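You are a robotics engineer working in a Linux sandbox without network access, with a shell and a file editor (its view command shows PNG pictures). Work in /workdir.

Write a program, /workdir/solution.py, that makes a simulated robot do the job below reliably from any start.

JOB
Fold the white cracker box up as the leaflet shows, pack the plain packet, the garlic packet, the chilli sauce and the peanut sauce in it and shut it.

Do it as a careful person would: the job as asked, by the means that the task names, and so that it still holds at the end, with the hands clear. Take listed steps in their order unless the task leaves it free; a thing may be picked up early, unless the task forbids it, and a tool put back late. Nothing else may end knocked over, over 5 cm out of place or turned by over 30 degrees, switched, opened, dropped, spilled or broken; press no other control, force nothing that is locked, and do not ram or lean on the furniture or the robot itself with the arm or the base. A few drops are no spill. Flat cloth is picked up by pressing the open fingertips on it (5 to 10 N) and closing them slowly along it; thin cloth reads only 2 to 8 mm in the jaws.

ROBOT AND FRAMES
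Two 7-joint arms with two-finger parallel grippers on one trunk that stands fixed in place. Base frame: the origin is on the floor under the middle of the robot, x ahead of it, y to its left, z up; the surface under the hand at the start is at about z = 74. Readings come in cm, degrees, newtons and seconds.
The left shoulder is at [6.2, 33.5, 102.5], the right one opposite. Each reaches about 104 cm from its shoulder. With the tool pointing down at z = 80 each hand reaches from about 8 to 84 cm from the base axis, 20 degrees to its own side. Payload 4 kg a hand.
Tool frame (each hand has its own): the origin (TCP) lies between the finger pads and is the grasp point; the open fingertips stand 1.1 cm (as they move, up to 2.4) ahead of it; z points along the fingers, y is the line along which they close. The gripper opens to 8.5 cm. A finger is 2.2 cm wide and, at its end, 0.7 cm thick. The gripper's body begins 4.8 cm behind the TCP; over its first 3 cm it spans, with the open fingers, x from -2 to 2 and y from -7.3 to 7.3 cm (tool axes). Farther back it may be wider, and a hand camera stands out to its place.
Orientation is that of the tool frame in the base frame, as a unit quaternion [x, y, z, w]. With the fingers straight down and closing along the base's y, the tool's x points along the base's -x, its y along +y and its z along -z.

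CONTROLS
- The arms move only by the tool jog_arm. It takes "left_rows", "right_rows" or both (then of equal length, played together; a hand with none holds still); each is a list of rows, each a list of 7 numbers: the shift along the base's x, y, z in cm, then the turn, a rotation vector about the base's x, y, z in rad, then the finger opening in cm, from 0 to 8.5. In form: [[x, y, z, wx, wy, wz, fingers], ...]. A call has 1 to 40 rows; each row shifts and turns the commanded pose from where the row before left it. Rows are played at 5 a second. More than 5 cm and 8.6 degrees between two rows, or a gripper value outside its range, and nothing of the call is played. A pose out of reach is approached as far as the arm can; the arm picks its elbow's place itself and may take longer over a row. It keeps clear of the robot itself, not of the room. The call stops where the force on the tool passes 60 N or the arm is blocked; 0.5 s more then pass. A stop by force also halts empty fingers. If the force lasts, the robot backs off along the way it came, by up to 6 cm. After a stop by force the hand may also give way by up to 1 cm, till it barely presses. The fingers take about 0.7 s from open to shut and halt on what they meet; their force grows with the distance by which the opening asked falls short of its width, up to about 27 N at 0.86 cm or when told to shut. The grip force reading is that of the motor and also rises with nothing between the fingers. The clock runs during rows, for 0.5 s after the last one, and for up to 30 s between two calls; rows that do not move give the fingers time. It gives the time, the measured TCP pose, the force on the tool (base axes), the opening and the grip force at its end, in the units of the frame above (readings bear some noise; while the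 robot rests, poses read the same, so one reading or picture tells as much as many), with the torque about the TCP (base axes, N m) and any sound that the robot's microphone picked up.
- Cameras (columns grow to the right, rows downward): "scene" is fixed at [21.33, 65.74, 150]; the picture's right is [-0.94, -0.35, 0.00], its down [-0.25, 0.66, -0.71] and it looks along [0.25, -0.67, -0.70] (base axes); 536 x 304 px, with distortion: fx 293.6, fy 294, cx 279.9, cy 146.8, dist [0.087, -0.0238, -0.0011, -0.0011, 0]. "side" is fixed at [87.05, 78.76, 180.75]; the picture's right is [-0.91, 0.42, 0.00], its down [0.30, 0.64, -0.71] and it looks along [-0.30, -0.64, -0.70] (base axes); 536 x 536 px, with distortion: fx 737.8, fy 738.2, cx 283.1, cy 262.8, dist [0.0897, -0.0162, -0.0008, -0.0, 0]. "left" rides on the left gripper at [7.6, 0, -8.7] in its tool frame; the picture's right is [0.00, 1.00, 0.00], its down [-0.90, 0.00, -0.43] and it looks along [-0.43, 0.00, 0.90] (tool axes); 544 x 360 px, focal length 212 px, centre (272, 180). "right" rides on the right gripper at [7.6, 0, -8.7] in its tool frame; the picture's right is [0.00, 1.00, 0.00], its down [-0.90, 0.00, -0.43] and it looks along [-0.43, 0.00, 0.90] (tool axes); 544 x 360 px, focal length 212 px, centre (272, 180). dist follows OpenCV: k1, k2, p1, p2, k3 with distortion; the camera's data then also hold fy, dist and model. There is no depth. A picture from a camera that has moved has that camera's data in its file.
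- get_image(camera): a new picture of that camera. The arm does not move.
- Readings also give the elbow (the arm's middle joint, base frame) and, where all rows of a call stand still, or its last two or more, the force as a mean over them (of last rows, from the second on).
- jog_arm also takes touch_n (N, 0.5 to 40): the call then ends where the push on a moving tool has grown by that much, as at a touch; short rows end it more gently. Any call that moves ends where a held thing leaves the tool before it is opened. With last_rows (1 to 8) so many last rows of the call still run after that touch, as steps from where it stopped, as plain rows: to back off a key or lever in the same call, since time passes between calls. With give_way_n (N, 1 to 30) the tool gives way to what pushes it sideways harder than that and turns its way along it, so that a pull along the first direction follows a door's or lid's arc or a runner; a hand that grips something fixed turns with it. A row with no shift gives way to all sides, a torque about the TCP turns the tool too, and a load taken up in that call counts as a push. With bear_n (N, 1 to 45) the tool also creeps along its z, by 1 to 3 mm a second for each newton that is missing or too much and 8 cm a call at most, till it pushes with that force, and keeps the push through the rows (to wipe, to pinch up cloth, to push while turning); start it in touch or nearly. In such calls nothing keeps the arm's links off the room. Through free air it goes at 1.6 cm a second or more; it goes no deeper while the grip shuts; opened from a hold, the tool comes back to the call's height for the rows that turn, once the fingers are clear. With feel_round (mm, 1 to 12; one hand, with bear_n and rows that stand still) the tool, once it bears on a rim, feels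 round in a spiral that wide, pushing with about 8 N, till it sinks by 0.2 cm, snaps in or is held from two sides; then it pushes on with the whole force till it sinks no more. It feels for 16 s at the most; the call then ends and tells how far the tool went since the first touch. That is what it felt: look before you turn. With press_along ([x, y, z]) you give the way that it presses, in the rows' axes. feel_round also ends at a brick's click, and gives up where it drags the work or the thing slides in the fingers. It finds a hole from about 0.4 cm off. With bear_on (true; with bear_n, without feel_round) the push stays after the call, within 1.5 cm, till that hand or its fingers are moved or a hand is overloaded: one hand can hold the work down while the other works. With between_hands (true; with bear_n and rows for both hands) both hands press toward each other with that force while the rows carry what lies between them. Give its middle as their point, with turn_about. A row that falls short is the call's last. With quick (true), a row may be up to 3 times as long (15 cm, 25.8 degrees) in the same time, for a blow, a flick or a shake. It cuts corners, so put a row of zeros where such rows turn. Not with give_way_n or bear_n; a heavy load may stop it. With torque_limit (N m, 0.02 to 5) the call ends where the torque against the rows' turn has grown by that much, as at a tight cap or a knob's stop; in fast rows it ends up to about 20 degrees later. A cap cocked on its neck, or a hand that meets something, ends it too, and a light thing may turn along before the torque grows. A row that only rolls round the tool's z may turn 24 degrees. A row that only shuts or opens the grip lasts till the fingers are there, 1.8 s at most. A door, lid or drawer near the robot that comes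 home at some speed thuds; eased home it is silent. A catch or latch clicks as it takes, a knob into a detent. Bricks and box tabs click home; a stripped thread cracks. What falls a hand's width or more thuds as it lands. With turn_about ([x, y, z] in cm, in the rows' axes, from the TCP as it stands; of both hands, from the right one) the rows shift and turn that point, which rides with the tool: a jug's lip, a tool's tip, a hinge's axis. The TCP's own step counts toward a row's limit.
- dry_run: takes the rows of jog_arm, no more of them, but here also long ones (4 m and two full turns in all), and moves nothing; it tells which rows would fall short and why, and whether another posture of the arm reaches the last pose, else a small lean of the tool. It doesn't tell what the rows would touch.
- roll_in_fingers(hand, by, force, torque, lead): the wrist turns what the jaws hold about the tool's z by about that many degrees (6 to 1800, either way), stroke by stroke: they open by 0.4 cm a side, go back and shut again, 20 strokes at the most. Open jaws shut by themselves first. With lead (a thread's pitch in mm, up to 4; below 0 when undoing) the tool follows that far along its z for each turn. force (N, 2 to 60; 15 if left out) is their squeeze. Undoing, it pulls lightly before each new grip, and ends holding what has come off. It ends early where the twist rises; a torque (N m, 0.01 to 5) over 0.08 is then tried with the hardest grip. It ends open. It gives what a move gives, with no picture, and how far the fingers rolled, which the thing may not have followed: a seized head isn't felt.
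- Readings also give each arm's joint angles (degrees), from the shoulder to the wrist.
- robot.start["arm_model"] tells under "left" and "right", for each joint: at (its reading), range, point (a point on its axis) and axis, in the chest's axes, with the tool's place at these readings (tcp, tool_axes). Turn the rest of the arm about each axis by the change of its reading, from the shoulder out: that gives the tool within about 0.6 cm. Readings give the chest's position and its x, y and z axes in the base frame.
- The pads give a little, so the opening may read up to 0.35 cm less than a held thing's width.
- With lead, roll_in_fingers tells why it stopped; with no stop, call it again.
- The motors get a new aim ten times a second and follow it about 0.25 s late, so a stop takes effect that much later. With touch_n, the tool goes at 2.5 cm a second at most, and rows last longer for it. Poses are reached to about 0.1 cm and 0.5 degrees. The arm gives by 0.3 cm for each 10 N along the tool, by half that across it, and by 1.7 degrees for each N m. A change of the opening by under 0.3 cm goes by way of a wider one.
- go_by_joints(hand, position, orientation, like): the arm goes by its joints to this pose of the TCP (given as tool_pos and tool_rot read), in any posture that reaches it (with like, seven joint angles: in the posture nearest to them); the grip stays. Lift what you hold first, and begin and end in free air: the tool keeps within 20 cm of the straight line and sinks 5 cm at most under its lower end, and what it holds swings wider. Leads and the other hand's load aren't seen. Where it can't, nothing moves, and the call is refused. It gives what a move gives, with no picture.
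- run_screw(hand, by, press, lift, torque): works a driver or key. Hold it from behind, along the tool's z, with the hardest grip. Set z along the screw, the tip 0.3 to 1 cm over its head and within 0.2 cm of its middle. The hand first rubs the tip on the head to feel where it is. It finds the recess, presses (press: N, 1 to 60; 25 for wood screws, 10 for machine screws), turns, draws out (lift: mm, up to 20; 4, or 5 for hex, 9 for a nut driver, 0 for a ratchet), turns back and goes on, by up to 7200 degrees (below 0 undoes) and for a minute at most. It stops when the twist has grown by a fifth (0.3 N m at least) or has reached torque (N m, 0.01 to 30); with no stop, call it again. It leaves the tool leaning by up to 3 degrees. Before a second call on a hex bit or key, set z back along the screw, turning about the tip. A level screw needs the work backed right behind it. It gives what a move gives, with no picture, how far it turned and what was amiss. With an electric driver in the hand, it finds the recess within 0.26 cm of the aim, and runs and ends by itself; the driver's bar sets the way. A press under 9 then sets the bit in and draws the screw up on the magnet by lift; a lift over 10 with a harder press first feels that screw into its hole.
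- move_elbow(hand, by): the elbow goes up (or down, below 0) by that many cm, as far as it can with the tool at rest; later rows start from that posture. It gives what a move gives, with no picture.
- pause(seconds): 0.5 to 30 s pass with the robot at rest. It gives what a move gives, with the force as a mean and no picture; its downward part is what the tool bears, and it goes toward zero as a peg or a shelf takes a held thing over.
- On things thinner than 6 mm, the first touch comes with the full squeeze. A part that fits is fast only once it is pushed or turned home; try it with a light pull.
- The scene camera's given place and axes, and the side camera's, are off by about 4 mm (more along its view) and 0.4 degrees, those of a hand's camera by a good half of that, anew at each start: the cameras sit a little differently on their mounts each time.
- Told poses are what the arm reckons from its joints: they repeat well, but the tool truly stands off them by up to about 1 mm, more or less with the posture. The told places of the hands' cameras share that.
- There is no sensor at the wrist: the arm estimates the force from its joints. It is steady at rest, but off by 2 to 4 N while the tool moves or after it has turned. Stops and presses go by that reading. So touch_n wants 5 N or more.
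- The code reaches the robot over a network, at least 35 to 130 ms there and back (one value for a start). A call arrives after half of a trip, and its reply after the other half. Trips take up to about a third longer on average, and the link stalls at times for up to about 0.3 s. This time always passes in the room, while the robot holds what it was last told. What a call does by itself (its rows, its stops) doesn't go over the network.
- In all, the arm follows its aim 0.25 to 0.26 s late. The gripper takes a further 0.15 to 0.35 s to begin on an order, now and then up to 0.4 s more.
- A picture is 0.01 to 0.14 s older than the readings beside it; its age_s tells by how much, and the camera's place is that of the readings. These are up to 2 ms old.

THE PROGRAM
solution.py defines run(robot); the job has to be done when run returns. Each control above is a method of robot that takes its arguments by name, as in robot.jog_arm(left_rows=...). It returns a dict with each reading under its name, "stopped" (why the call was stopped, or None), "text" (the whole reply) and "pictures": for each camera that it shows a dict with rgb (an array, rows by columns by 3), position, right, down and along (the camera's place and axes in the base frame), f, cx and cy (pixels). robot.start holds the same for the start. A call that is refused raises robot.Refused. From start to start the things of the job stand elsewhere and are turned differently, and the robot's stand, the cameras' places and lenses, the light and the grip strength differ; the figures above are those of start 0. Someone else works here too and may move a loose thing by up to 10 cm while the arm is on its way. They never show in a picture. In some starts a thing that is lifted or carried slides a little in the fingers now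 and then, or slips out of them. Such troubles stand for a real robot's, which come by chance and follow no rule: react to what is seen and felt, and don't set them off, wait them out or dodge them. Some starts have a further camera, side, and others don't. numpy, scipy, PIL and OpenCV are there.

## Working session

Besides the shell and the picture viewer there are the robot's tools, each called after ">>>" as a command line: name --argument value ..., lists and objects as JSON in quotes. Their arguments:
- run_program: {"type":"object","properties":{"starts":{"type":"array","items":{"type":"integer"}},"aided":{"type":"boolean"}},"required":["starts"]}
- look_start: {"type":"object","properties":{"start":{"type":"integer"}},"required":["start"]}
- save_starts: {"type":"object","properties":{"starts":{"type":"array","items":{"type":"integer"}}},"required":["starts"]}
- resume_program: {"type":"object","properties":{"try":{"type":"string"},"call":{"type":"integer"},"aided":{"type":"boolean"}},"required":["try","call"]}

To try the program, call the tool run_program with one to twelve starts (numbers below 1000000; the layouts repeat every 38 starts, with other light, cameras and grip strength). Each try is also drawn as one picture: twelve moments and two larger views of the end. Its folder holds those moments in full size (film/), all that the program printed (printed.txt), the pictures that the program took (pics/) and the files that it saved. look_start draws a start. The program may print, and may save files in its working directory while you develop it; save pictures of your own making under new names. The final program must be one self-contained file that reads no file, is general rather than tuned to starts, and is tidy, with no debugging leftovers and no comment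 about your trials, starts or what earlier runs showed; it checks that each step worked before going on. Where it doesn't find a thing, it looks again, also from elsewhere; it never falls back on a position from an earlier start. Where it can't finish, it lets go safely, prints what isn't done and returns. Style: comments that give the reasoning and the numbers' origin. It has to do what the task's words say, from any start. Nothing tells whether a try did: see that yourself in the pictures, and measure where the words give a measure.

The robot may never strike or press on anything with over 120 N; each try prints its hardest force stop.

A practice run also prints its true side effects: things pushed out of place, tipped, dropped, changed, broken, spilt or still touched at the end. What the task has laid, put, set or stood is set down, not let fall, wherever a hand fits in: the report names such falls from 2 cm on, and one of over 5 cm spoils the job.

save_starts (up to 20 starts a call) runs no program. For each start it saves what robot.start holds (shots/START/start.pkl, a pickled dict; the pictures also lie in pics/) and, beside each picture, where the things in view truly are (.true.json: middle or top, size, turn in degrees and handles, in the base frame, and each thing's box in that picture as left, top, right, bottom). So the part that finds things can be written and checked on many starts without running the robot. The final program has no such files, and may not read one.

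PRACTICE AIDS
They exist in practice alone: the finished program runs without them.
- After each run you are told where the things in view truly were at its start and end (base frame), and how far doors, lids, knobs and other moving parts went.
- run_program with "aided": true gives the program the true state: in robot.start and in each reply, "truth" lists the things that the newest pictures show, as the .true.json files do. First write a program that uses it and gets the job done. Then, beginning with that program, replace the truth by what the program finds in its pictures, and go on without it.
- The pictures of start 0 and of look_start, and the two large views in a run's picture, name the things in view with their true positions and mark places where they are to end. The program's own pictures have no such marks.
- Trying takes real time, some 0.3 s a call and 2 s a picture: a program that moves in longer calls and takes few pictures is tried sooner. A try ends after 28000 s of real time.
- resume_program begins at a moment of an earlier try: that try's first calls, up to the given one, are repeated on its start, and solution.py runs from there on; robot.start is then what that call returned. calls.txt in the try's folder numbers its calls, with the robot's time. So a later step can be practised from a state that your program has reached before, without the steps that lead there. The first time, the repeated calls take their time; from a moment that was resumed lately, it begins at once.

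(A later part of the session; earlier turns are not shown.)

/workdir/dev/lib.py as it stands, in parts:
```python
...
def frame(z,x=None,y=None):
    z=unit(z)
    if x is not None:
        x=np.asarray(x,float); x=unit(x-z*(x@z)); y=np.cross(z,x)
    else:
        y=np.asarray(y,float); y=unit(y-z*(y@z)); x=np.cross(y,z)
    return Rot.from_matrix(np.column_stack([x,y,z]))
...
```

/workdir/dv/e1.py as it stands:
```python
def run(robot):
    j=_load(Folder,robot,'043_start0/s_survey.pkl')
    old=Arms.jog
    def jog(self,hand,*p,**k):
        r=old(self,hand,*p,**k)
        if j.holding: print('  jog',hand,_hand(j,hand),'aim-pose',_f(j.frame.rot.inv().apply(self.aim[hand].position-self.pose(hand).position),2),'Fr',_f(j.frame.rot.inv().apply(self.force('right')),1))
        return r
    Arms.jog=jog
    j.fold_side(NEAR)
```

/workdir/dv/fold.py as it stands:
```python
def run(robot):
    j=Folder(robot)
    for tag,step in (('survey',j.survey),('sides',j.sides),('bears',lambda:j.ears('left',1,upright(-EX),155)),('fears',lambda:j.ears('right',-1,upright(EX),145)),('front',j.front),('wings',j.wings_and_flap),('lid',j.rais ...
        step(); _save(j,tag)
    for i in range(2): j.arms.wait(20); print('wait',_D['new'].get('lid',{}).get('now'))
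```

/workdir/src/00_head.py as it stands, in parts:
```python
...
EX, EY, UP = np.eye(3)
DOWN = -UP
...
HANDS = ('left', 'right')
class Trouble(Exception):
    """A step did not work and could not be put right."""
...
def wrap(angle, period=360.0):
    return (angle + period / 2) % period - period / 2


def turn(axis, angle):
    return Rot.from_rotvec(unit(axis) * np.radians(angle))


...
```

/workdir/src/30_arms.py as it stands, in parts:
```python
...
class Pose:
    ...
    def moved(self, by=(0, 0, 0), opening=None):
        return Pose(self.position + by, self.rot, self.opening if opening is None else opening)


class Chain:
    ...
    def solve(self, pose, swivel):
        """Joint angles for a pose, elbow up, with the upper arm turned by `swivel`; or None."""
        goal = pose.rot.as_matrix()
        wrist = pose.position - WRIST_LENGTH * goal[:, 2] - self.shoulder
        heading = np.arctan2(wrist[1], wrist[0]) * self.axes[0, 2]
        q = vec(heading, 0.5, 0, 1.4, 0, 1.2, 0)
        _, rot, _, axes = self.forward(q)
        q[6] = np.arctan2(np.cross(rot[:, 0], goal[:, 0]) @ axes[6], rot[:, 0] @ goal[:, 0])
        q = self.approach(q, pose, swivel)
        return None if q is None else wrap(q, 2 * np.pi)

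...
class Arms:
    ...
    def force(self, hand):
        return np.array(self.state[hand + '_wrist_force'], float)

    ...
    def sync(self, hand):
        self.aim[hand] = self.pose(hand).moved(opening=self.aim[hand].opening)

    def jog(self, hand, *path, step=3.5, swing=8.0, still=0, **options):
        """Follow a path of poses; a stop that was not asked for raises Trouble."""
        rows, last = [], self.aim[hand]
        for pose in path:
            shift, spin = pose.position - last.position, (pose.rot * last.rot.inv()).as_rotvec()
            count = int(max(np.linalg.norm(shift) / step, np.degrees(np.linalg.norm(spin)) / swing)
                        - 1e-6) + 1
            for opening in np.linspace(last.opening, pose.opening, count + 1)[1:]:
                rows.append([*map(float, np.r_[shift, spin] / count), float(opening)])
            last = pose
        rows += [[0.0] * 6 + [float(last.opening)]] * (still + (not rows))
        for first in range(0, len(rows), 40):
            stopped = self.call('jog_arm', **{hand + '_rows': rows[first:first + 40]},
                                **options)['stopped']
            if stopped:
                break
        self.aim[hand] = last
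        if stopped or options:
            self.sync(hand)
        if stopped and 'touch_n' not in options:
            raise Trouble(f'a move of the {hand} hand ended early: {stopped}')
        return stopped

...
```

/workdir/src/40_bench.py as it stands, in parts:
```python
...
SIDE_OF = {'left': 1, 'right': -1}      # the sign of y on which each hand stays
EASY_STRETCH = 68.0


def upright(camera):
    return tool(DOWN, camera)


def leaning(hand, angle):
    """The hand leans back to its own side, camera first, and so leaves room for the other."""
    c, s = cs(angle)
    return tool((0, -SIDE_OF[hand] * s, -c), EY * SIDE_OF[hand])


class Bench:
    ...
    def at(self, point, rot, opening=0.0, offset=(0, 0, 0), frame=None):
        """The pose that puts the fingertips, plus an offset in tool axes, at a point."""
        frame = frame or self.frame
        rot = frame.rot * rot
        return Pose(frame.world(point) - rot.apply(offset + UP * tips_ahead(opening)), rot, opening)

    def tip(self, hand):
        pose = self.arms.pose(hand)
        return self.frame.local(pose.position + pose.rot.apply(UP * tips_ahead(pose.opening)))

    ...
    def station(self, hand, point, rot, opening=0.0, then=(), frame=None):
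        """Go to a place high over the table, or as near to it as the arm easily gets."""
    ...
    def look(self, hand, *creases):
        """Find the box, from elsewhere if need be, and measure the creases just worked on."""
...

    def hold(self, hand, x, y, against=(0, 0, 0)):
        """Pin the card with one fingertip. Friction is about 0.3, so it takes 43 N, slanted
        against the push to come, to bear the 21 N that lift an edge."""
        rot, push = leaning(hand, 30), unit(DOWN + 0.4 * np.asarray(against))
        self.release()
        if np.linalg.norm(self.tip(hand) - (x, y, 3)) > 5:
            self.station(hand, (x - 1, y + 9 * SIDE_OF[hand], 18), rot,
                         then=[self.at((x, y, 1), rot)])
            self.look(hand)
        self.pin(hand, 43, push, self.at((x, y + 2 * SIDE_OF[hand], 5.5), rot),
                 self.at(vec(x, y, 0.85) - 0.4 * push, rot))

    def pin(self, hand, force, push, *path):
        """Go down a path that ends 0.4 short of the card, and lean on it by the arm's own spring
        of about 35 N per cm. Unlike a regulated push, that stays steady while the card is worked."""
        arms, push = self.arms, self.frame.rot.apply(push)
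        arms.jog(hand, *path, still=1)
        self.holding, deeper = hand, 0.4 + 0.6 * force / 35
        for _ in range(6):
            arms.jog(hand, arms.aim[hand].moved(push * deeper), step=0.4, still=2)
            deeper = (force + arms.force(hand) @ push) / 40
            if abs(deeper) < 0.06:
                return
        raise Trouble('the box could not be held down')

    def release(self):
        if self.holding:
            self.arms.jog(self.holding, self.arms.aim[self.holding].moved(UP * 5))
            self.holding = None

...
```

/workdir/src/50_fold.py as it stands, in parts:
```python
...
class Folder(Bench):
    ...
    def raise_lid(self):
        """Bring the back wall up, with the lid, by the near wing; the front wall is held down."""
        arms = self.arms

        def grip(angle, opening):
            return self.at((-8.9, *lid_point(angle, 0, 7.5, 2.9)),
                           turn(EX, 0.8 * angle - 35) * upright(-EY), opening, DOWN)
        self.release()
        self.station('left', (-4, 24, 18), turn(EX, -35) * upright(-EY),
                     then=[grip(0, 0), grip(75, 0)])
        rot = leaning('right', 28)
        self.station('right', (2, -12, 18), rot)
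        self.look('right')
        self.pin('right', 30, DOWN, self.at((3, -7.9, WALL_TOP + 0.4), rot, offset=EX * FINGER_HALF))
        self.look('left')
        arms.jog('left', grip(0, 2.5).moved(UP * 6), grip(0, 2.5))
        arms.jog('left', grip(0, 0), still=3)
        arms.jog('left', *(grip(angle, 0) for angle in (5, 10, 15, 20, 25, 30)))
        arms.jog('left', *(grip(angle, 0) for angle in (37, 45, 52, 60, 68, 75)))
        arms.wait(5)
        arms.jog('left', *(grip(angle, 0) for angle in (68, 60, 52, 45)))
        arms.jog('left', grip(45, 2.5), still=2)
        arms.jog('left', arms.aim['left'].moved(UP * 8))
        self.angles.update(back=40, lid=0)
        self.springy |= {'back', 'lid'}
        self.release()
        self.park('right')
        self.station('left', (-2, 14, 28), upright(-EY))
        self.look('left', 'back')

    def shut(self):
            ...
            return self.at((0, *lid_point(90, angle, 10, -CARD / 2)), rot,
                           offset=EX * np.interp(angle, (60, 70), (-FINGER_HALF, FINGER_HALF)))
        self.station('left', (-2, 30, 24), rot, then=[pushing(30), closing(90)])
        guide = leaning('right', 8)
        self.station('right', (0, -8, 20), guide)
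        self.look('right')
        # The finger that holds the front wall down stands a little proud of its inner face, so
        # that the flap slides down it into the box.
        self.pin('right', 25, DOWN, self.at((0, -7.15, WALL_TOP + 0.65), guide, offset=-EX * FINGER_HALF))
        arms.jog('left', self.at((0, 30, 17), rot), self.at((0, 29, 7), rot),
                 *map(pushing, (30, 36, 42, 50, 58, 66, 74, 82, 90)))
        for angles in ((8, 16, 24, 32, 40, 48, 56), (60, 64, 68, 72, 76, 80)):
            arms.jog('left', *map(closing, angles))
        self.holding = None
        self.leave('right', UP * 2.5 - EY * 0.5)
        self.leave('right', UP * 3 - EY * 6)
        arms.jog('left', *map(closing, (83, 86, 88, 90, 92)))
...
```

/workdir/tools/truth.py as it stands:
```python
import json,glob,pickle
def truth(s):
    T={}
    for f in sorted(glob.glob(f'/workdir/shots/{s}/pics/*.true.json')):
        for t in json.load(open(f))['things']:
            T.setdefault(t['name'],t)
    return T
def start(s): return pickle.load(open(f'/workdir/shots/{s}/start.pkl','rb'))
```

```bash
cd /workdir && python3 - <<'EOF'
import re
p='src/30_arms.py'; s=open(p).read()
s=s.replace("""        if stopped or options:
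            self.sync(hand)
        if stopped and 'touch_n'""","""        # A stop sets the commanded poses of both hands to the measured ones.
        for synced in HANDS if stopped else [hand] * bool(options):
            self.sync(synced)
        if stopped and 'touch_n'""")
open(p,'w').write(s)
p='src/40_bench.py'; s=open(p).read()
a=s.index("    def hold(self, hand"); b=s.index("    def release(self)")
s=s[:a]+'''    def hold(self, hand, x, y, against=(0, 0, 0)):
        """Pin the card with one fingertip. Friction is about 0.3 on either face, so it takes 42 N,
        braced against the push to come, to bear the 21 N that lift an edge."""
        rot = leaning(hand, 30)
        self.release()
        if np.linalg.norm(self.tip(hand) - (x, y, 3)) > 5:
            self.station(hand, (x - 1, y + 9 * SIDE_OF[hand], 18), rot,
                         then=[self.at((x, y, 1), rot)])
            self.look(hand)
        self.pin(hand, 42 * DOWN + 9.5 * np.asarray(against),
                 self.at((x, y + 2 * SIDE_OF[hand], 5.5), rot), self.at((x, y, 1.25), rot))

    def pin(self, hand, push, *path):
        """Go down a path that ends 0.4 above the card, and lean on it by the arm's own spring.
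        Unlike a regulated push, that also holds sideways."""
        arms, push = self.arms, self.frame.rot.apply(push)
        arms.jog(hand, *path, still=2)
        self.holding, idle = hand, arms.force(hand)
        shift = 0.4 * DOWN + 0.6 * push / STIFFNESS
        for _ in range(4):
            arms.jog(hand, arms.aim[hand].moved(shift), step=0.4, still=2)
            lack = push + arms.force(hand) - idle
            shift = lack / STIFFNESS
            if np.linalg.norm(lack) < 2.5:
                break
        if abs(lack[2]) > 8:
            raise Trouble('the box could not be held down')

'''+s[b:]
s=s.replace("EASY_STRETCH = 68.0\n","EASY_STRETCH = 68.0\nSTIFFNESS = 20.0     # N per cm by which the arm gives, as measured against the table\n")
open(p,'w').write(s)
p='src/50_fold.py'; s=open(p).read()
s=s.replace("self.pin('right', 30, DOWN, self.at(","self.pin('right', 30 * DOWN, self.at(").replace("self.pin('right', 25, DOWN, self.at(","self.pin('right', 25 * DOWN, self.at(")
s=s.replace("0.8 * angle - 35","0.8 * angle - 25").replace("turn(EX, -35) * upright(-EY)","turn(EX, -25) * upright(-EY)")
open(p,'w').write(s)
EOF
./build e1.py
```

```text
(no output)
```

>>> resume_program --try "043_start0" --call 20 --aided true

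```text
start 0: the program ran to its end; ended at 85 s after 22 calls; force stops 0; side effects: order box is still touched; picture: runs/045_start0/film.png
truly, at the start (base frame, cm): white cracker box middle [42.6, 1.0, 74.1], turned 7.0 degrees; plain packet middle [37.1, -39.3, 75.7], turned -35.0 degrees; white cracker box inside top [42.6, 1.2, 74.3], turned 7.0 degrees; garlic packet middle [51.4, -29.9, 75.7], turned 180.0 degrees; chilli sauce middle [38.8, -28.4, 75.7], turned 44.0 degrees; peanut sauce middle [59.7, -17.4, 75.7], turned 169.0 degrees; white cracker box left side middle [30.6, -0.6, 74.1], turned to -0.0 degrees (shut 90.0, open 0.0); white cracker box back wall middle [41.2, 11.5, 74.1], turned to -0.0 degrees (shut 90.0, open 0.0); white cracker box left back ear middle [29.3, 9.9, 74.1], turned to 0.0 degrees (shut 90.0, open 0.0); white cracker box front wall middle [44.0, -9.5, 74.1], turned to -0.0 degrees (shut 90.0, open 0.0); white cracker box left front ear middle [32.0, -11.2, 74.1], turned to -0.0 degrees (shut 90.0, open 0.0); white cracker box wall top middle [44.3, -12.2, 74.1], turned to -0.0 degrees (shut 90.0, open 0.0); white cracker box right side middle [54.6, 2.5, 74.1], turned to 0.0 degrees (shut 90.0, open 0.0); white cracker box lid middle [39.9, 21.4, 74.1], turned to -0.0 degrees (shut 90.0, open 0.0); white cracker box right back ear middle [53.2, 13.0, 74.1], turned to 0.0 degrees (shut 90.0, open 0.0); white cracker box left lid wing middle [28.9, 20.3, 74.1], turned to 0.0 degrees (shut 90.0, open 0.0)
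truly, at the end (base frame, cm): white cracker box middle [42.6, 1.0, 74.1], turned 7.0 degrees; plain packet middle [37.1, -39.3, 75.7], turned -35.0 degrees; white cracker box inside top [42.6, 1.1, 74.3], turned 7.0 degrees; garlic packet middle [51.4, -29.9, 75.7], turned 180.0 degrees; chilli sauce middle [38.8, -28.4, 75.7], turned 44.0 degrees; peanut sauce middle [59.7, -17.4, 75.7], turned 169.0 degrees; white cracker box front wall middle [43.9, -9.5, 74.1], turned to 0.0 degrees (shut 90.0, open 0.0); white cracker box left side middle [33.2, -0.2, 76.6], turned to 93.4 degrees (shut 90.0, open 0.0); white cracker box wall top middle [44.3, -12.2, 74.2], turned to -0.0 degrees (shut 90.0, open 0.0); white cracker box right side middle [54.6, 2.5, 74.2], turned to 0.1 degrees (shut 90.0, open 0.0); white cracker box inner wall middle [44.6, -14.9, 74.2], turned to -0.0 degrees (shut 90.0, open 0.0); white cracker box left front ear middle [32.4, -10.4, 76.7], turned to -43.1 degrees (shut 90.0, open 0.0); white cracker box back wall middle [41.2, 11.5, 74.2], turned to 0.2 degrees (shut 90.0, open 0.0); white cracker box right front ear middle [55.9, -8.1, 74.2], turned to 0.0 degrees (shut 90.0, open 0.0); white cracker box left back ear middle [30.1, 9.3, 76.6], turned to -43.1 degrees (shut 90.0, open 0.0); white cracker box right back ear middle [53.2, 12.9, 74.2], turned to 0.1 degrees (shut 90.0, open 0.0)
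truly, parts that move: white cracker box left side turns from 90 (shut) to 0 (open) degrees: -0 at the start, -0 to 161.3 on the way, 93.4 at the end; white cracker box back wall turns from 90 (shut) to 0 (open) degrees: -0 at the start, -0 to 0.2 on the way, 0.2 at the end; white cracker box left back ear turns from 90 (shut) to 0 (open) degrees: 0 at the start, -78.9 to 0 on the way, -43.1 at the end; white cracker box front wall turns from 90 (shut) to 0 (open) degrees: -0 at the start, -0 to -0 on the way, 0 at the end; white cracker box left front ear turns from 90 (shut) to 0 (open) degrees: -0 at the start, -78.8 to -0 on the way, -43.1 at the end; white cracker box wall top turns from 90 (shut) to 0 (open) degrees: -0 at the start, -0 to -0 on the way, -0 at the end; white cracker box right side turns from 90 (shut) to 0 (open) degrees: 0 at the start, 0 to 0.1 on the way, 0.1 at the end; white cracker box lid turns from 90 (shut) to 0 (open) degrees: -0 at the start, -0 to -0 on the way, -0 at the end
```

```bash
cd /workdir && cat runs/045_start0/log.txt
```

```text
24 look r e(0.0,-0.0,-0.2) 132/143  
  jog right r(-0.1,-1.8,0.8) F(1,-1,23) aim-pose -0.15,-0.15,-1.22 Fr 1.2,-1.2,23.3
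  jog right r(-0.2,-1.8,0.8) F(6,0,42) aim-pose -0.67,-0.24,-2.18 Fr 5.6,0.2,41.7
  jog right r(-0.2,-1.8,0.8) F(9,1,40) aim-pose -0.99,-0.29,-2.24 Fr 8.8,0.8,40.5
  jog right r(-0.2,-1.8,0.8) F(12,1,44) aim-pose -1.18,-0.30,-2.35 Fr 11.9,1.1,43.9
29 pin r(-0.2,-1.8,0.8) F(12,1,44) 
30 look l e(0.0,-0.2,-0.2) 137/187  
  jog left l(-16.3,-0.0,0.6) F(-2,1,0) aim-pose -0.01,0.02,0.02 Fr 12.2,1.4,44.0
  jog left l(-16.3,-0.0,-0.0) F(0,0,0) aim-pose 0.05,0.00,-0.01 Fr 11.9,1.0,44.1
  jog left l(-15.6,-0.0,-0.0) F(-22,-0,3) aim-pose 0.00,0.00,0.00 Fr 12.2,1.4,43.4
  jog left l(-13.9,-0.0,3.5) F(-15,2,9) aim-pose 0.00,0.00,0.00 Fr 12.6,1.6,43.4
  jog left l(-17.3,-0.1,4.2) F(0,1,-1) aim-pose -0.80,0.02,0.30 Fr 11.0,1.2,42.9
35 lift_edge e(0.1,-0.2,0.1) LS=21
  jog left l(-7.9,4.1,2.3) F(-12,5,18) aim-pose 0.64,-0.09,-0.71 Fr 11.2,1.5,42.9
  jog left l(-7.4,4.1,1.4) F(-12,6,24) aim-pose 0.00,0.00,0.00 Fr 11.8,1.9,41.7
  jog left l(-7.5,4.0,3.0) F(-0,1,-1) aim-pose -0.48,0.06,0.91 Fr 10.9,1.0,42.3
  jog left l(-11.5,4.0,7.0) F(-0,1,-1) aim-pose -0.10,-0.02,0.03 Fr 11.3,2.1,43.2
39 fold_over e(0.1,-0.2,0.1) LS=93 LFE=-43 LBE=-43
  jog left l(-11.6,4.0,19.6) F(-1,1,-1) aim-pose -0.08,0.04,-0.02 Fr 11.1,1.6,43.4
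  jog left l(-2.3,6.0,19.9) F(0,1,-0) aim-pose -0.09,-0.03,0.06 Fr 11.1,1.8,43.2
42 look l e(0.0,-0.2,-0.0) 199/243 LS~90 
```

```bash
cd /workdir && export OMP_NUM_THREADS=1 OPENBLAS_NUM_THREADS=1 && sed -i 's/^STIFFNESS = 20.0 .*/STIFFNESS = vec(14, 14, 20)     # N per cm by which the arm gives, as measured against the table/' src/40_bench.py && ./build fold.py && cat tools/kmock.py && timeout 500 python3 tools/kmock.py 0 12 21 33 2>&1 | cut -c1-250 | tail -30
```

```text
"""kinematics-only dry run of solution.py: python3 tools/kmock.py STARTS"""
import sys; sys.path.insert(0,'/workdir/tools')
from mock import *
from multiprocessing import Pool
def handpts(p,R,g):
    L=[(0,0,1.5,1.2),(0,0,-1,1.5)]+[(0,y,-5,2.5) for y in(-3,3)]+[(0,y,-9,3.7) for y in(-2.7,2.7)]+[(7.6,0,-10,2.5),(0,0,-14,4.5),(0,0,-20,4.5),(0,0,-26,5)]
    L=np.array(L,float); return p+L[:,:3]@R.T,L[:,3]
def one(n):
    G=load(); m=Mock(n,G); m.heard='heard: click'; out=[]
    T=m.T; b=T['white cracker box']
    G['fit_box']=lambda v,f,a,*x,**k:(f,dict(a),100,100); G['_D']['fit']=(0,0)
    G['crease_angle']=lambda v,f,a,n,*x:a.get(n,0)
    G['find_goods']=lambda *a,**k:{n:np.r_[T[n]['centre'][:2],T[n]['yaw']] for n in G['PACKETS']+G['CUPS'] if n in T}
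    add=G['Table'].add
    G['Table'].add=lambda s,v,f,**k: add(s,v,f) if any(v.told is p for p in m.start['pictures'].values()) else None
    fb=G['Table'].find_borders
    def find(s,f):
        fb(s,f); x,y,h=s.frame.pose
        if n%38!=1: y=-49.5 if y>-52 else -54.5 if y>-57 else -59.5; s.frame=G['Frame'](max(x,29.5),y,0)
        s.clutter=s.frame.local(G['MAP'])[...,1]>90; W['end']=(y if n%38!=1 else -49.5,0); s.colour.setdefault('right',0)
    G['Table'].find_borders=find
    def pin(j,h,f,push,*path): j.arms.jog(h,*path); j.holding=h
    G['Bench'].pin=pin
    if 'mock_setup' in G: G['mock_setup'](m)
    W=dict(apart=(99,0),wall=(99,0),lim=(99,''),miss=(0,0))
    def watch(h):
        pts={}
        for k in m.H:
            p,R,P,_=m.K[k].forward(m.q[k]); a,r=handpts(p,R,m.g[k]); bd=m.K[k].body(m.q[k])[4:17]
            pts[k]=(np.vstack([a,bd]),np.r_[r,[6]*len(bd)])
        (a,r),(c,s)=pts['left'],pts['right']
        d=(np.linalg.norm(a[:,None]-c,axis=2)-r[:,None]-s).min(); N=G['_D']['n']
        W['apart']=min(W['apart'],(round(d,1),N))
        nrm=np.array([0,1.]) if n%38!=1 else np.array([-.707,.707])
        if N>3: W['wall']=min(W['wall'],(round((pts[h][0][:,:2]@nrm-pts[h][1]).min()-W['end'][0],1),N))
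        K=m.K[h]
        if N>8: W['lim']=min(W['lim'],(round(np.degrees(np.minimum(m.q[h]-K.limit[:,0],K.limit[:,1]-m.q[h])).min()),f'{N}{h[0]}{np.degrees(m.q[h]).round().astype(int).tolist()}'.replace(' ','')))
    m.watch=watch
    rep=m.reply
    def reply(stopped=None):
        for h in m.H: W['miss']=max(W['miss'],(round(np.linalg.norm(m.K[h].forward(m.q[h])[0]-m.cmd[h][0]),1),G['_D']['n']))
        return rep(stopped)
    m.reply=reply
    G['run'](m); L=open('log.txt').read().split('\n'); open(f'/tmp/kmock{n}.txt','w').write('\n'.join(l for l in L if 'TEXT' not in l))
    bp=' ; '.join(l.split('best_place')[1].strip() for l in L if 'best_place' in l)
    bad=[l for l in L if 'TROUBLE' in l or 'Error' in l]
    return f"{n} t{m.t:.0f} c{m.calls} "+' '.join(f'{k}{v[0]:g}@{v[1]}' for k,v in W.items())+f" | {bp} {bad[:1] or ''}"
if __name__=='__main__':
    ids=list(map(int,sys.argv[1:])) or range(38)
    with Pool(min(len(ids),os.cpu_count()),maxtasksperchild=1) as p: print('\n'.join(p.map(one,ids,1)))
0 t447 c199 apart-6@211 wall4.5@118 lim0@204l[44,61,-48,62,-140,-103,175] miss0@234 end-49.5@0 | 42,2,9 -> 40,1,4 ; 40,1,4 -> 42,-15,8 
12 t445 c201 apart2.7@32 wall10.9@17 lim6@206l[64,68,25,32,-3,111,38] miss0@236 end-59.5@0 | 59,-14,-27 -> 49,-8,8 ; 49,-8,8 -> 51,-16,4 
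21 t426 c191 apart2.7@33 wall9.6@12 lim2@192l[64,68,40,37,-23,115,24] miss0@223 end-49.5@0 | 45,3,27 -> 46,2,27 ; 45,3,27 -> 50,-10,27 
33 t449 c203 apart2.7@32 wall7.2@119 lim0@11r[74,21,75,97,-21,78,-175] miss0@238 end-49.5@0 | 64,-1,-3 -> 50,-2,0 ; 50,-2,0 -> 52,-4,4 
```

```bash
cd /workdir && export OMP_NUM_THREADS=1 OPENBLAS_NUM_THREADS=1 && python3 - <<'EOF'
p='src/50_fold.py'; s=open(p).read()
s=s.replace("0.8 * angle - 25","0.7 * angle - 24").replace("turn(EX, -25) * upright(-EY)","turn(EX, -24) * upright(-EY)")
s=s.replace("then=[grip(0, 0), grip(75, 0)]","then=[grip(0, 0), grip(68, 0)]")
s=s.replace("(37, 45, 52, 60, 68, 75)","(37, 45, 52, 60, 68)").replace("(68, 60, 52, 45)","(60, 52, 46, 42)").replace("grip(45, 2.5)","grip(42, 2.5)")
open(p,'w').write(s)
p='src/30_arms.py'; s=open(p).read()
s=s.replace("return None if q is None else wrap(q, 2 * np.pi)","return None if q is None or np.sin(q[5]) < 0 else wrap(q, 2 * np.pi)")
open(p,'w').write(s)
EOF
./build fold.py; timeout 560 python3 tools/kmock.py 0 12 21 33 2 3 5 7 2>&1 | cut -c1-250 | tail -30; tail -22 /tmp/kmock0.txt | cut -c1-100
```

```text
0 t443 c199 apart2.7@32 wall4.5@118 lim8@201l[1,45,-48,137,-59,-17,108] miss0@234 end-49.5@0 | 42,2,9 -> 40,1,4 ; 40,1,4 -> 42,-15,8 
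12 t445 c201 apart2.7@32 wall10.9@17 lim13@96r[24,31,-1,132,1,18,-17] miss0@236 end-59.5@0 | 59,-14,-27 -> 49,-8,8 ; 49,-8,8 -> 51,-16,4 
21 t425 c191 apart2.7@33 wall9.6@12 lim4@208l[0,23,-13,141,-89,14,-42] miss0@223 end-49.5@0 | 45,3,27 -> 46,2,27 ; 45,3,27 -> 50,-10,27 
33 t445 c202 apart2.7@32 wall7.2@119 lim0@11r[74,21,75,97,-21,78,-175] miss0@237 end-49.5@0 | 64,-1,-3 -> 50,-2,0 ; 50,-2,0 -> 52,-4,4 
2 t460 c202 apart2.7@33 wall8.3@121 lim13@12r[78,32,92,97,-32,85,-162] miss0@237 end-49.5@0 | 59,6,-6 -> 50,4,0 ; 50,4,0 -> 51,-7,0 
3 t444 c202 apart2.7@33 wall7.2@121 lim0@12r[74,20,74,97,-20,78,-175] miss0@237 end-49.5@0 | 61,2,-3 -> 52,3,-12 ; 52,3,-12 -> 55,-6,12 
5 t446 c201 apart2.7@32 wall4.1@120 lim14@80l[21,54,-12,57,10,70,161] miss0@236 end-49.5@0 | 49,0,-6 -> 45,-1,-12 ; 45,-1,-12 -> 43,-11,-12 
7 t443 c200 apart2.7@32 wall4.1@118 lim6@94r[43,29,-3,139,6,13,-55] miss0@235 end-49.5@0 | 45,-4,0 -> 42,-5,-4 ; 42,-5,-4 -> 43,-12,4 
161 look l  0/0 RW~97 
165 look l  0/0  
170 lift_edge  
174 fold_over  
177 look l  0/0 LW~97 
182 look l  0/0  
187 lift_edge  
191 fold_over  
194 look l  0/0 FL~86 
194 wings_and_flap DONE t=345 
== wings call 194
199 look r  0/0  
201 look l  0/0  
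214 look l  0/0 BW~40 
214 raise_lid DONE t=372 
== lid call 214
219 look r  0/0  
233 look r  0/0 LID~92 
233 shut DONE t=403 
== shut call 233
wait None
wait None
```

>>> run_program --starts '[0,33]' --aided true

```text
start 0: the program ran to its end; ended at 220 s after 107 calls; force stops 0; side effects: order box is still touched; picture: runs/046_start0/film.png
truly, at the start (base frame, cm): white cracker box middle [42.6, 1.0, 74.1], turned 7.0 degrees; plain packet middle [37.1, -39.3, 75.7], turned -35.0 degrees; white cracker box inside top [42.6, 1.2, 74.3], turned 7.0 degrees; garlic packet middle [51.4, -29.9, 75.7], turned 180.0 degrees; chilli sauce middle [38.8, -28.4, 75.7], turned 44.0 degrees; peanut sauce middle [59.7, -17.4, 75.7], turned 169.0 degrees; white cracker box left side middle [30.6, -0.6, 74.1], turned to -0.0 degrees (shut 90.0, open 0.0); white cracker box back wall middle [41.2, 11.5, 74.1], turned to -0.0 degrees (shut 90.0, open 0.0); white cracker box left back ear middle [29.3, 9.9, 74.1], turned to 0.0 degrees (shut 90.0, open 0.0); white cracker box front wall middle [44.0, -9.5, 74.1], turned to -0.0 degrees (shut 90.0, open 0.0); white cracker box left front ear middle [32.0, -11.2, 74.1], turned to -0.0 degrees (shut 90.0, open 0.0); white cracker box wall top middle [44.3, -12.2, 74.1], turned to -0.0 degrees (shut 90.0, open 0.0); white cracker box right side middle [54.6, 2.5, 74.1], turned to 0.0 degrees (shut 90.0, open 0.0); white cracker box lid middle [39.9, 21.4, 74.1], turned to -0.0 degrees (shut 90.0, open 0.0); white cracker box right back ear middle [53.2, 13.0, 74.1], turned to 0.0 degrees (shut 90.0, open 0.0); white cracker box left lid wing middle [28.9, 20.3, 74.1], turned to 0.0 degrees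 (shut 90.0, open 0.0)
truly, at the end (base frame, cm): white cracker box middle [39.9, -1.3, 74.1], turned -1.0 degrees; plain packet middle [37.1, -39.3, 75.7], turned -35.0 degrees; white cracker box inside top [39.9, -1.1, 74.3], turned -1.0 degrees; garlic packet middle [51.4, -29.9, 75.7], turned 180.0 degrees; chilli sauce middle [38.8, -28.4, 75.7], turned 44.0 degrees; peanut sauce middle [59.7, -17.4, 75.7], turned 169.0 degrees; white cracker box front wall middle [39.7, -11.9, 74.2], turned to 0.1 degrees (shut 90.0, open 0.0); white cracker box wall top middle [39.6, -14.6, 74.2], turned to -0.0 degrees (shut 90.0, open 0.0); white cracker box right side middle [49.8, -1.5, 76.6], turned to 84.5 degrees (shut 90.0, open 0.0); white cracker box left side middle [30.0, -1.1, 76.5], turned to 83.7 degrees (shut 90.0, open 0.0); white cracker box inner wall middle [39.6, -17.3, 74.2], turned to -0.0 degrees (shut 90.0, open 0.0); white cracker box right front ear middle [51.6, -11.5, 76.3], turned to -42.8 degrees (shut 90.0, open 0.0); white cracker box left front ear middle [27.8, -11.0, 76.3], turned to -42.9 degrees (shut 90.0, open 0.0); white cracker box left back ear middle [32.9, 6.6, 76.8], turned to 91.4 degrees (shut 90.0, open 0.0); white cracker box right back ear middle [47.3, 6.5, 76.8], turned to 86.1 degrees (shut 90.0, open 0.0); white cracker box back wall middle [40.2, 9.3, 74.1], turned to 0.1 degrees (shut 90.0, open 0.0)
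truly, parts that move: white cracker box left side turns from 90 (shut) to 0 (open) degrees: -0 at the start, -0 to 161.3 on the way, 83.7 at the end; white cracker box back wall turns from 90 (shut) to 0 (open) degrees: -0 at the start, -0.1 to 0.3 on the way, 0.1 at the end; white cracker box left back ear turns from 90 (shut) to 0 (open) degrees: 0 at the start, -78.9 to 157.6 on the way, 91.4 at the end; white cracker box front wall turns from 90 (shut) to 0 (open) degrees: -0 at the start, -0 to 0.1 on the way, 0.1 at the end; white cracker box left front ear turns from 90 (shut) to 0 (open) degrees: -0 at the start, -78.9 to 0.1 on the way, -42.9 at the end; white cracker box wall top turns from 90 (shut) to 0 (open) degrees: -0 at the start, -0 to -0 on the way, -0 at the end; white cracker box right side turns from 90 (shut) to 0 (open) degrees: 0 at the start, 0 to 161.4 on the way, 84.5 at the end; white cracker box lid turns from 90 (shut) to 0 (open) degrees: -0 at the start, -0.1 to 0.1 on the way, -0.1 at the end

start 33: the program ran to its end; ended at 47 s after 29 calls; force stops 0; side effects: none; picture: runs/046_start33/film.png
truly, at the start (base frame, cm): white cracker box middle [63.6, -1.2, 74.1], turned -4.0 degrees; plain packet middle [58.3, -31.1, 75.7], turned 25.0 degrees; white cracker box inside top [63.6, -1.0, 74.3], turned -4.0 degrees; garlic packet middle [70.8, -42.7, 75.7], turned 38.0 degrees; chilli sauce middle [73.8, -32.2, 75.7], turned -125.0 degrees; peanut sauce middle [76.2, -22.9, 75.7], turned 109.0 degrees; white cracker box left back ear middle [52.3, 10.1, 74.1], turned to 0.0 degrees (shut 90.0, open 0.0); white cracker box left side middle [51.6, -0.4, 74.1], turned to 0.0 degrees (shut 90.0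, open 0.0); white cracker box left lid wing middle [54.0, 20.5, 74.1], turned to 0.0 degrees (shut 90.0, open 0.0); white cracker box back wall middle [64.3, 9.4, 74.1], turned to -0.0 degrees (shut 90.0, open 0.0); white cracker box left front ear middle [50.9, -11.1, 74.1], turned to -0.0 degrees (shut 90.0, open 0.0); white cracker box inner wall middle [62.5, -17.2, 74.1], turned to 0.0 degrees (shut 90.0, open 0.0); white cracker box lid middle [65.0, 19.4, 74.1], turned to 0.0 degrees (shut 90.0, open 0.0); slotted post middle [48.5, 39.2, 82.0], turned -90.0 degrees; white cracker box wall top middle [62.7, -14.5, 74.1], turned to -0.0 degrees (shut 90.0, open 0.0); white cracker box front wall middle [62.9, -11.7, 74.1], turned to -0.0 degrees (shut 90.0, open 0.0)
truly, at the end (base frame, cm): white cracker box middle [63.6, -1.2, 74.1], turned -4.0 degrees; plain packet middle [58.3, -31.1, 75.7], turned 25.0 degrees; white cracker box inside top [63.6, -1.0, 74.3], turned -4.0 degrees; garlic packet middle [70.8, -42.7, 75.7], turned 38.0 degrees; chilli sauce middle [73.8, -32.2, 75.7], turned -125.0 degrees; peanut sauce middle [76.2, -22.9, 75.7], turned 109.0 degrees; slotted post middle [48.5, 39.2, 82.0], turned -90.0 degrees; slotted post middle [48.5, 44.4, 82.0], turned -90.0 degrees; blue pane middle [59.7, 46.5, 81.4], turned -90.0 degrees; white cracker box left side middle [51.6, -0.4, 74.1], turned to 0.0 degrees (shut 90.0, open 0.0); clear pane middle [64.2, 46.5, 81.4], turned -90.0 degrees; white cracker box lid flap middle [65.7, 29.0, 74.1], turned to 0.0 degrees (shut 90.0, open 0.0); white cracker box left back ear middle [52.3, 10.1, 74.1], turned to 0.0 degrees (shut 90.0, open 0.0); white cracker box left lid wing middle [54.0,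 20.5, 74.1], turned to 0.0 degrees (shut 90.0, open 0.0); blue pane middle [68.7, 46.5, 81.4], turned -90.0 degrees; white cracker box lid middle [65.0, 19.4, 74.1], turned to 0.0 degrees (shut 90.0, open 0.0)
truly, parts that move: white cracker box left back ear turns from 90 (shut) to 0 (open) degrees: 0 at the start, 0 to 0 on the way, 0 at the end; white cracker box left side turns from 90 (shut) to 0 (open) degrees: 0 at the start, 0 to 0 on the way, 0 at the end; white cracker box left lid wing turns from 90 (shut) to 0 (open) degrees: 0 at the start, 0 to 0 on the way, 0 at the end; white cracker box back wall turns from 90 (shut) to 0 (open) degrees: -0 at the start, -0 to -0 on the way, -0 at the end; white cracker box left front ear turns from 90 (shut) to 0 (open) degrees: -0 at the start, -0 to -0 on the way, -0 at the end; white cracker box inner wall turns from 90 (shut) to 0 (open) degrees: 0 at the start, 0 to 0 on the way, 0 at the end; white cracker box lid turns from 90 (shut) to 0 (open) degrees: 0 at the start, 0 to 0 on the way, 0 at the end; white cracker box wall top turns from 90 (shut) to 0 (open) degrees: -0 at the start, -0 to -0 on the way, -0 at the end
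```

```bash
cd /workdir; for d in runs/046_start*; do echo == $d; cat $d/log.txt | cut -c1-150 ; done
```

```text
== runs/046_start0
20 survey t=41 42.6,0.9,7.2 e(-0.0,-0.1,0.2) table 28.7,-48.7,-0.8 goods 4 
== survey call 20
24 look r e(0.0,-0.0,-0.2) 132/143  
28 pin r(-0.1,-2.0,0.8) F(11,1,44) 
29 look l e(0.0,-0.1,-0.1) 137/187  
34 lift_edge e(0.1,-0.1,0.2) LS=19
38 fold_over e(0.1,-0.1,0.2) LS=93 LFE=-43 LBE=-43
41 look l e(0.0,-0.2,-0.0) 201/243 LS~90 
41 best_place 43,1,7 -> 40,-1,-1 
47 look l e(-0.0,-0.0,-0.0) 103/166  
53 look l e(0.0,-0.1,-0.5) 93/144  LS=90
57 look r e(0.0,-0.1,-0.3) 120/153  
60 pin r(0.1,-1.9,0.8) F(-7,-0,45) 
61 look l e(0.0,-0.1,-0.2) 137/190  
66 lift_edge e(-0.1,-0.1,-0.2) RS=28
70 fold_over e(-0.2,-0.1,-0.2) RS=93 RFE=-43 RBE=-43
73 look l e(0.0,-0.1,-0.0) 158/235 RS~97 
73 sides DONE t=146 
== sides call 73
79 look r e(0.1,-0.3,-0.0) 110/164  
84 pin r(0.0,-3.0,0.8) F(2,1,45) 
85 look l e(-0.1,-0.1,-0.5) 174/266  
88 fold_ear e(-0.2,0.0,0.1) LS=86 LBE=92
91 fold_ear e(-0.2,0.0,0.1) RS=84 RBE=86
94 look l e(0.1,-0.1,-0.2) 145/229  
97 fold_ear e(0.1,-0.1,-0.2) 
101 look l e(0.1,-0.1,-0.3) 146/223  
104 fold_ear e(0.1,-0.1,-0.3) 
107 look l e(0.1,-0.1,-0.2) 149/225  
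107 ears TROUBLE the ears do not stay in
GAVE UP the ears do not stay in
== runs/046_start33
28 survey t=46 63.5,-1.3,-4.1 e(-0.1,-0.1,-0.1) table 39.7,-49.5,-0.1 goods 3 
== survey call 28
  REFUSED go_by_joints go_by_joints was refused: it found no way there; nothing moved
28 sides TROUBLE go_by_joints was refused: it found no way there; nothing moved
GAVE UP go_by_joints was refused: it found no way there; nothing moved
```

```bash
cd /workdir && cat tools/src.py; cat src/20_vision.py; tail -12 runs/046_start33/calls.txt
```

```text
import glob,sys
sys.path.insert(0,'/workdir/tools')
exec(''.join(open(f).read() for f in sorted(glob.glob('/workdir/src/*.py'))))
from truth import truth,start
np.set_printoptions(precision=2,suppress=True,linewidth=200)
def truepose(T):
    b=T['white cracker box']; p={k.replace('white cracker box ',''):np.array(v['pivot'][:2]) for k,v in T.items() if 'pivot' in v}
    yaw=b['yaw']
    if 'inner wall' in p and 'lid' in p: d=p['lid']-p['inner wall']; yaw=np.degrees(np.arctan2(d[1],d[0]))-90
    return vec(*b['centre'][:2],yaw)
import pickle
def dumps(d,pat='*'): return [dict(pickle.load(open(f,'rb')),f=f) for f in sorted(glob.glob(f'/workdir/runs/{d}/v{pat}.pkl'))]
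def mkview(r,mounts=None):
    c=r['cam']; return View(c,r['pic'],r['opening'],mounts[c] if mounts else r['mount']) if c in HANDS else View(c,r['pic'])
def tile(ims,n=3,name='a'):
    H=max(i.shape[0] for i in ims); W=max(i.shape[1] for i in ims); ims=[cv2.copyMakeBorder(np.ascontiguousarray(i),0,H-i.shape[0],0,W-i.shape[1],0) for i in ims]
    while len(ims)%n: ims.append(ims[0]*0)
    cv2.imwrite(f'/workdir/view/{name}.png',np.vstack([np.hstack(ims[i:i+n]) for i in range(0,len(ims),n)])[:,:,::-1])
def overlay(v,frame,angles,reach=3):
    im=v.told['rgb'].copy(); im[np.isnan(v.colour[...,0])]//=2
    i,f,px,n,found,seen=card_edges(v,card_faces(frame,angles),reach)
    for p,a,b in zip(px,found,seen):
        if b: cv2.circle(im,tuple(map(int,p)),1,(0,255,0) if a else (255,0,0),-1)
    return im
# ---------------------------------------------------------------------------------------
# Seeing. Ratios of the colour channels do not change in shadow: log(R/B) is about 0.6
# higher on the wooden table than on the white card, whatever the light's cast.
# ---------------------------------------------------------------------------------------

# Where the open or shut fingers can be in a hand camera's picture (columns, rows).
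OWN_FINGERS = np.array([[(0, 360), (0, 275), (120, 250), (160, 200), (200, 205), (195, 300),
                         (349, 300), (344, 205), (384, 200), (424, 250), (544, 275), (544, 360)],
                        [(0, 360), (0, 330), (130, 285), (215, 250), (245, 205), (260, 205),
                         (284, 205), (299, 205), (329, 250), (414, 285), (544, 330), (544, 360)]])
BLEED = 0.5         # pixels by which bright card seems to reach beyond its edge
MAP_STEP = 0.5      # cell size of the views from above
MAP_X, MAP_Y = np.meshgrid(np.arange(10, 110, MAP_STEP), np.arange(-70, 100, MAP_STEP),
                           indexing='ij')
MAP = np.dstack([MAP_X, MAP_Y, np.full_like(MAP_X, TABLE_Z)])


class View:
    """A picture with its camera. `mount` corrects a hand camera's told place."""

    def __init__(self, camera, picture, opening=0.0, mount=None):
        self.camera, self.told = camera, picture
        self.hand = hand = camera if camera in HANDS else None
        self.mount = np.zeros(6) if mount is None else mount
        self.axes = np.array([picture['right'], picture['down'], picture['along']], float)
        self.focal = vec(picture['f'], picture.get('fy') or picture['f'])
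        self.centre = vec(picture['cx'], picture['cy'])
        log = np.log(cv2.GaussianBlur(picture['rgb'].astype(np.float32), (0, 0), 0.7) + 4)
        # Channels: warmth, redness (green against the mean of red and blue), brightness.
        self.colour = np.dstack([log[..., 0] - log[..., 2],
                                 (log[..., 0] + log[..., 2]) / 2 - log[..., 1], log.mean(2)])
        if hand:
            own = np.zeros(log.shape[:2], np.uint8)
            cv2.fillPoly(own, list(OWN_FINGERS[slice(1, 2) if opening < 1 else slice(0, 1)]), 1)
            if 1 <= opening < 8:
                own[200:] = 1
            self.colour[own > 0] = np.nan

    def place(self, mount=None):
        mount = self.mount if mount is None else mount
        return (self.told['position'] + mount[:3] @ self.axes,
                Rot.from_rotvec(np.radians(mount[3:])).as_matrix() @ self.axes)

    def project(self, points, mount=None):
        eye, axes = self.place(mount)
        local = (points - eye) @ axes.T
        depth = np.where(local[..., 2] > 1, local[..., 2], np.nan)
        x, y = local[..., 0] / depth, local[..., 1] / depth
        if self.told.get('dist') is not None:
            k1, k2, p1, p2, k3 = self.told['dist']
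            r = x * x + y * y
            r = np.where(r < 2.2, r, np.nan)    # farther out the lens formula folds back
            gain = 1 + k1 * r + k2 * r ** 2 + k3 * r ** 3
            x, y = (x * gain + 2 * p1 * x * y + p2 * (r + 2 * x * x),
                    y * gain + p1 * (r + 2 * y * y) + 2 * p2 * x * y)
        return np.stack([x, y], -1) * self.focal + self.centre

    def sample(self, pixels):
        """Colours at a two-dimensional array of pixels; NaN where nothing is seen."""
        at = np.nan_to_num(pixels - 0.25, nan=-9).astype(np.float32)
        return cv2.remap(self.colour, at[..., 0], at[..., 1], cv2.INTER_LINEAR,
                         borderValue=(np.nan,) * 3)

    def at(self, points):
        return self.sample(self.project(points))


def paint(polygons):
    """Mask on the map's grid of polygons given in the base frame."""
    mask = np.zeros(MAP_X.shape, np.uint8)
    for polygon in polygons:
        cells = (polygon[:, :2] - MAP[0, 0, :2]) / MAP_STEP
        cv2.fillConvexPoly(mask, np.round(cells[:, ::-1] * 16).astype(np.int32), 1, shift=4)
    return mask


def footprint(frame, angles):
    return paint(faces[1] for faces in card_faces(frame, angles).values())


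def behind(eye, points, height=TABLE_Z):
    """Where the rays from the eye through the points meet a level plane."""
    return eye + (points - eye) * ((height - eye[2]) / (points - eye)[..., 2])[..., None]


def grown(mask, by):
    size = 2 * int(round(by / MAP_STEP)) + 1
    return cv2.dilate(mask, cv2.getStructuringElement(cv2.MORPH_ELLIPSE, (size, size)))


def search_box(view, frame, angles, turns):
    """Rough pose of the box anywhere in a view, and how well it matches (0 to 1).

    Tries the headings `turns` off that of `frame`, with the outline that the box shows there.
    """
    warmth = view.at(MAP + UP * CARD)[::2, ::2, 0]
    known = np.isfinite(warmth)
    if known.sum() < 500:
        return frame, 0.0
    low, high = np.percentile(warmth[known], (12, 85))
    pale = np.nan_to_num(np.clip(2.5 * ((low + high) / 2 - warmth) / (high - low), -1, 1))
    reach, best = 37, (frame, 0.0)  # the blank with its border lies within 37 of the origin
    pale = np.pad(pale.astype(np.float32), reach)
    middle, eye = np.array(MAP_X.shape) // 4, view.place()[0]
    shift = MAP[2 * middle[0], 2 * middle[1]] - frame.origin
    for yaw in frame.yaw + turns:
        faces = card_faces(Frame(*frame.origin[:2], yaw), angles)
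        inside = paint(behind(eye, both[1], TABLE_Z + CARD) + shift for both in faces.values())
        border = grown(inside, 2.5) - inside
        # Card inside and wood all round weigh the same, so a white wall scores nothing.
        pattern = cv2.blur(inside / inside.sum() - border / border.sum(), (2, 2))[::2, ::2] * 2
        pattern = pattern[middle[0] - reach:middle[0] + reach + 1,
                          middle[1] - reach:middle[1] + reach + 1]
        score = cv2.matchTemplate(pale, pattern.astype(np.float32), cv2.TM_CCORR)
        i, j = np.unravel_index(score.argmax(), score.shape)
        if score[i, j] > best[1]:
            best = Frame(*MAP[2 * i, 2 * j, :2], wrap(yaw)), float(score[i, j])
    return best


def silhouette(view, faces):
    mask = np.zeros(view.colour.shape[:2], np.uint8)
    for both in faces.values():
        corners = view.project(both.reshape(-1, 3))
        if np.isfinite(corners).all():
            hull = cv2.convexHull(np.round(corners.clip(-5000, 5000) * 16).astype(np.int32))
            cv2.fillConvexPoly(mask, hull, 1, shift=4)
    return mask


def crease_angle(view, frame, angles, name, tried=range(0, 131, 4)):
    """The angle of one crease at which the box covers most card and least wood in a view."""
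    warmth, light = view.colour[..., 0], view.colour[..., 2]
    inside = silhouette(view, card_faces(frame, angles)) > 0
    card, bright = np.nanmedian(warmth[inside]), np.nanpercentile(light[inside], 75)
    pale = np.nan_to_num(np.clip((card + 0.3 - warmth) / 0.15, -1, 1))
    pale[(pale > 0) & (light < bright - 1.3)] = 0   # the other hand
    tried = np.array(tried, float)
    score = np.array([pale[silhouette(view, card_faces(frame, {**angles, name: t})) > 0].sum()
                      for t in tried])
    # Of angles that look alike, the expected one is taken.
    return tried[(score - 0.5 * np.abs(tried - angles.get(name, 0))).argmax()]


def _rim_samples():
    """Points about 0.7 apart on every panel's outline, as weights of its corners."""
    weights = {}
    for name, (_, _, _, outline) in PANELS.items():
        corners, eye = np.array(outline), np.eye(len(outline))
        at, along = [], []
        for a in range(len(corners)):
            b = (a + 1) % len(corners)
            count = int(np.linalg.norm(corners[b] - corners[a]) / 0.7)
            for t in (np.arange(count) + 1) / (count + 1):
                at.append(eye[a] * (1 - t) + eye[b] * t)
                along.append((eye[b] - eye[a]) / np.linalg.norm(corners[b] - corners[a]))
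        weights[name] = np.array(at), np.array(along)
    return weights


RIM = _rim_samples()
RIM_PANEL = [name for name, (at, _) in RIM.items() for _ in at]


def rim_points(faces):
    return np.concatenate([RIM[name][0] @ both for name, both in faces.items()], axis=1)


def behind_card(eye, points, faces):
    """Which of the rays from the eye through the points meet the card."""
    rays, hit = points - eye, np.zeros(len(points), bool)
    for both in faces.values():
        for face in both:
            sides = rays @ np.cross(face - eye, np.roll(face, -1, 0) - eye).T
            hit |= (sides > 0).all(1) | (sides < 0).all(1)
    return hit


def skyline(view, faces):
    """The rim samples that bound the box in a view: index, face, pixel, outward normal."""
    eye, _ = view.place()
    points = rim_points(faces)
    along = np.concatenate([RIM[name][1] @ both[0] for name, both in faces.items()])
    middles = np.array([faces[name].mean((0, 1)) for name in RIM_PANEL])
    out = np.cross(points[0] - eye, along)
    out *= (np.sign(((points[0] - middles) * out).sum(1)) / np.linalg.norm(out, axis=1))[:, None]
    face = (((points[1] - points[0]) * out).sum(1) > 0).astype(int)
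    index = np.arange(len(face))
    points = points[face, index]
    pixels = view.project(points)
    tangent = view.project(points + along * 0.1) - pixels
    normal = tangent[:, ::-1] * (1, -1) / np.linalg.norm(tangent, axis=1)[:, None]
    normal *= np.sign(((view.project(points + out * 0.1) - pixels) * normal).sum(1))[:, None]
    keep = np.isfinite(normal).all(1)
    for beyond in (0.08, 0.6):
        keep &= ~behind_card(eye, points + out * beyond, faces)
    return index[keep], face[keep], pixels[keep], normal[keep]


def card_edges(view, faces, reach):
    """Where card gives way to wood within `reach` pixels of the expected skyline."""
    index, face, pixels, normal = skyline(view, faces)
    if not len(index):
        return index, face, pixels, normal, np.zeros(0, bool), np.zeros(0, bool)
    steps = np.arange(-reach - 3, reach + 3.1, 0.5)
    colour = view.sample(pixels[:, None] + steps[:, None] * normal[:, None])
    warmth, light = colour[..., 0], colour[..., 2]
    count = len(steps) - 12

    def band(values, start):
        return sum(values[:, start + k:start + k + count] for k in range(6)) / 6
    rise = band(warmth, 7) - band(warmth, 0)
    seen = np.isfinite(rise[:, count // 2])
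    # The other hand is as colourless as card, but much darker than the wood beside it.
    rise = np.where(band(light, 0) > band(light, 7) - 0.45, np.nan_to_num(rise), 0)
    best = np.clip((rise - 0.004 * np.abs(steps[6:-6])).argmax(1), 1, count - 2)
    rows = np.arange(len(best))
    before, peak, after = (rise[rows, best + k] for k in (-1, 0, 1))
    found = (peak > 0.2) & (peak >= before) & (peak >= after)
    offset = steps[best + 6] + 0.25 * (before - after) / np.minimum(before - 2 * peak + after, -1e-6)
    return index, face, pixels + offset[:, None] * normal, normal, found, seen


def fit_box(views, frame, angles, loose=(), calibrate=False, reaches=(12, 6, 3, 3)):
    """Fit the box's outline to views of one moment.

    `loose` names crease angles to measure as well; with `calibrate` the mounts of the hand
    cameras are corrected in place. Gives frame, angles and the numbers of rim samples that
    were matched and that were in view.
    """
    loose, angles = list(loose), dict(angles)
    mounts = {v.hand: v.mount for v in views if v.hand} if calibrate else {}
    start = np.r_[frame.pose, BLEED, [angles.get(n, 0.0) for n in loose], *mounts.values()]
    prior = np.r_[start[:4 + len(loose)], np.zeros(6 * len(mounts))]
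    # Spreads: pose, bleed (pixels), angles, and mounts as the job gives them (0.25, 0.25).
    spread = np.r_[3, 3, 8, 0.3, [8] * len(loose), [0.25] * 6 * len(mounts)]

    def unpack(p):
        angles.update(zip(loose, p[4:]))
        return (card_faces(Frame(*p[:3]), angles),
                dict(zip(mounts, p[4 + len(loose):].reshape(-1, 6))))

    def misses(p):
        faces, trial = unpack(p)
        points = rim_points(faces)
        return [((view.project(points[face, index], trial.get(view.hand)) - pixels) * normal)
                .sum(1) + p[3] for view, (index, face, pixels, normal, _, _) in zip(views, edges)]

    def residuals(p):
        # Stray edges count less and less. Neighbouring samples share most of their error, so
        # each is given no more weight than that of a reading good to 3 pixels.
        miss = np.concatenate([np.nan_to_num(m[e[4]]) for m, e in zip(misses(p), edges)])
        soft = reach / 5
        return np.r_[np.sign(miss) * soft * np.sqrt(np.log1p((miss / soft) ** 2)) / 3,
                     (p - prior) / spread]

    p = start
    for reach in reaches:
        edges = [card_edges(view, unpack(p)[0], reach) for view in views]
        p = least_squares(residuals, p, x_scale=spread, max_nfev=12).x
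        for hand, mount in unpack(p)[1].items():
            mounts[hand][:] = mount
    matched = sum((e[4] & (np.abs(m) < 1.5)).sum() for m, e in zip(misses(p), edges))
    return Frame(*p[:3]), angles, matched, sum(e[5].sum() for e in edges)
17 35.9 s get_image
18 37.0 s get_image
19 39.3 s jog_arm
20 39.4 s get_image
21 40.3 s jog_arm
22 40.4 s get_image
23 42.0 s jog_arm
24 42.1 s get_image
25 43.9 s jog_arm
26 44.0 s get_image
27 46.0 s jog_arm
28 46.0 s get_image
```

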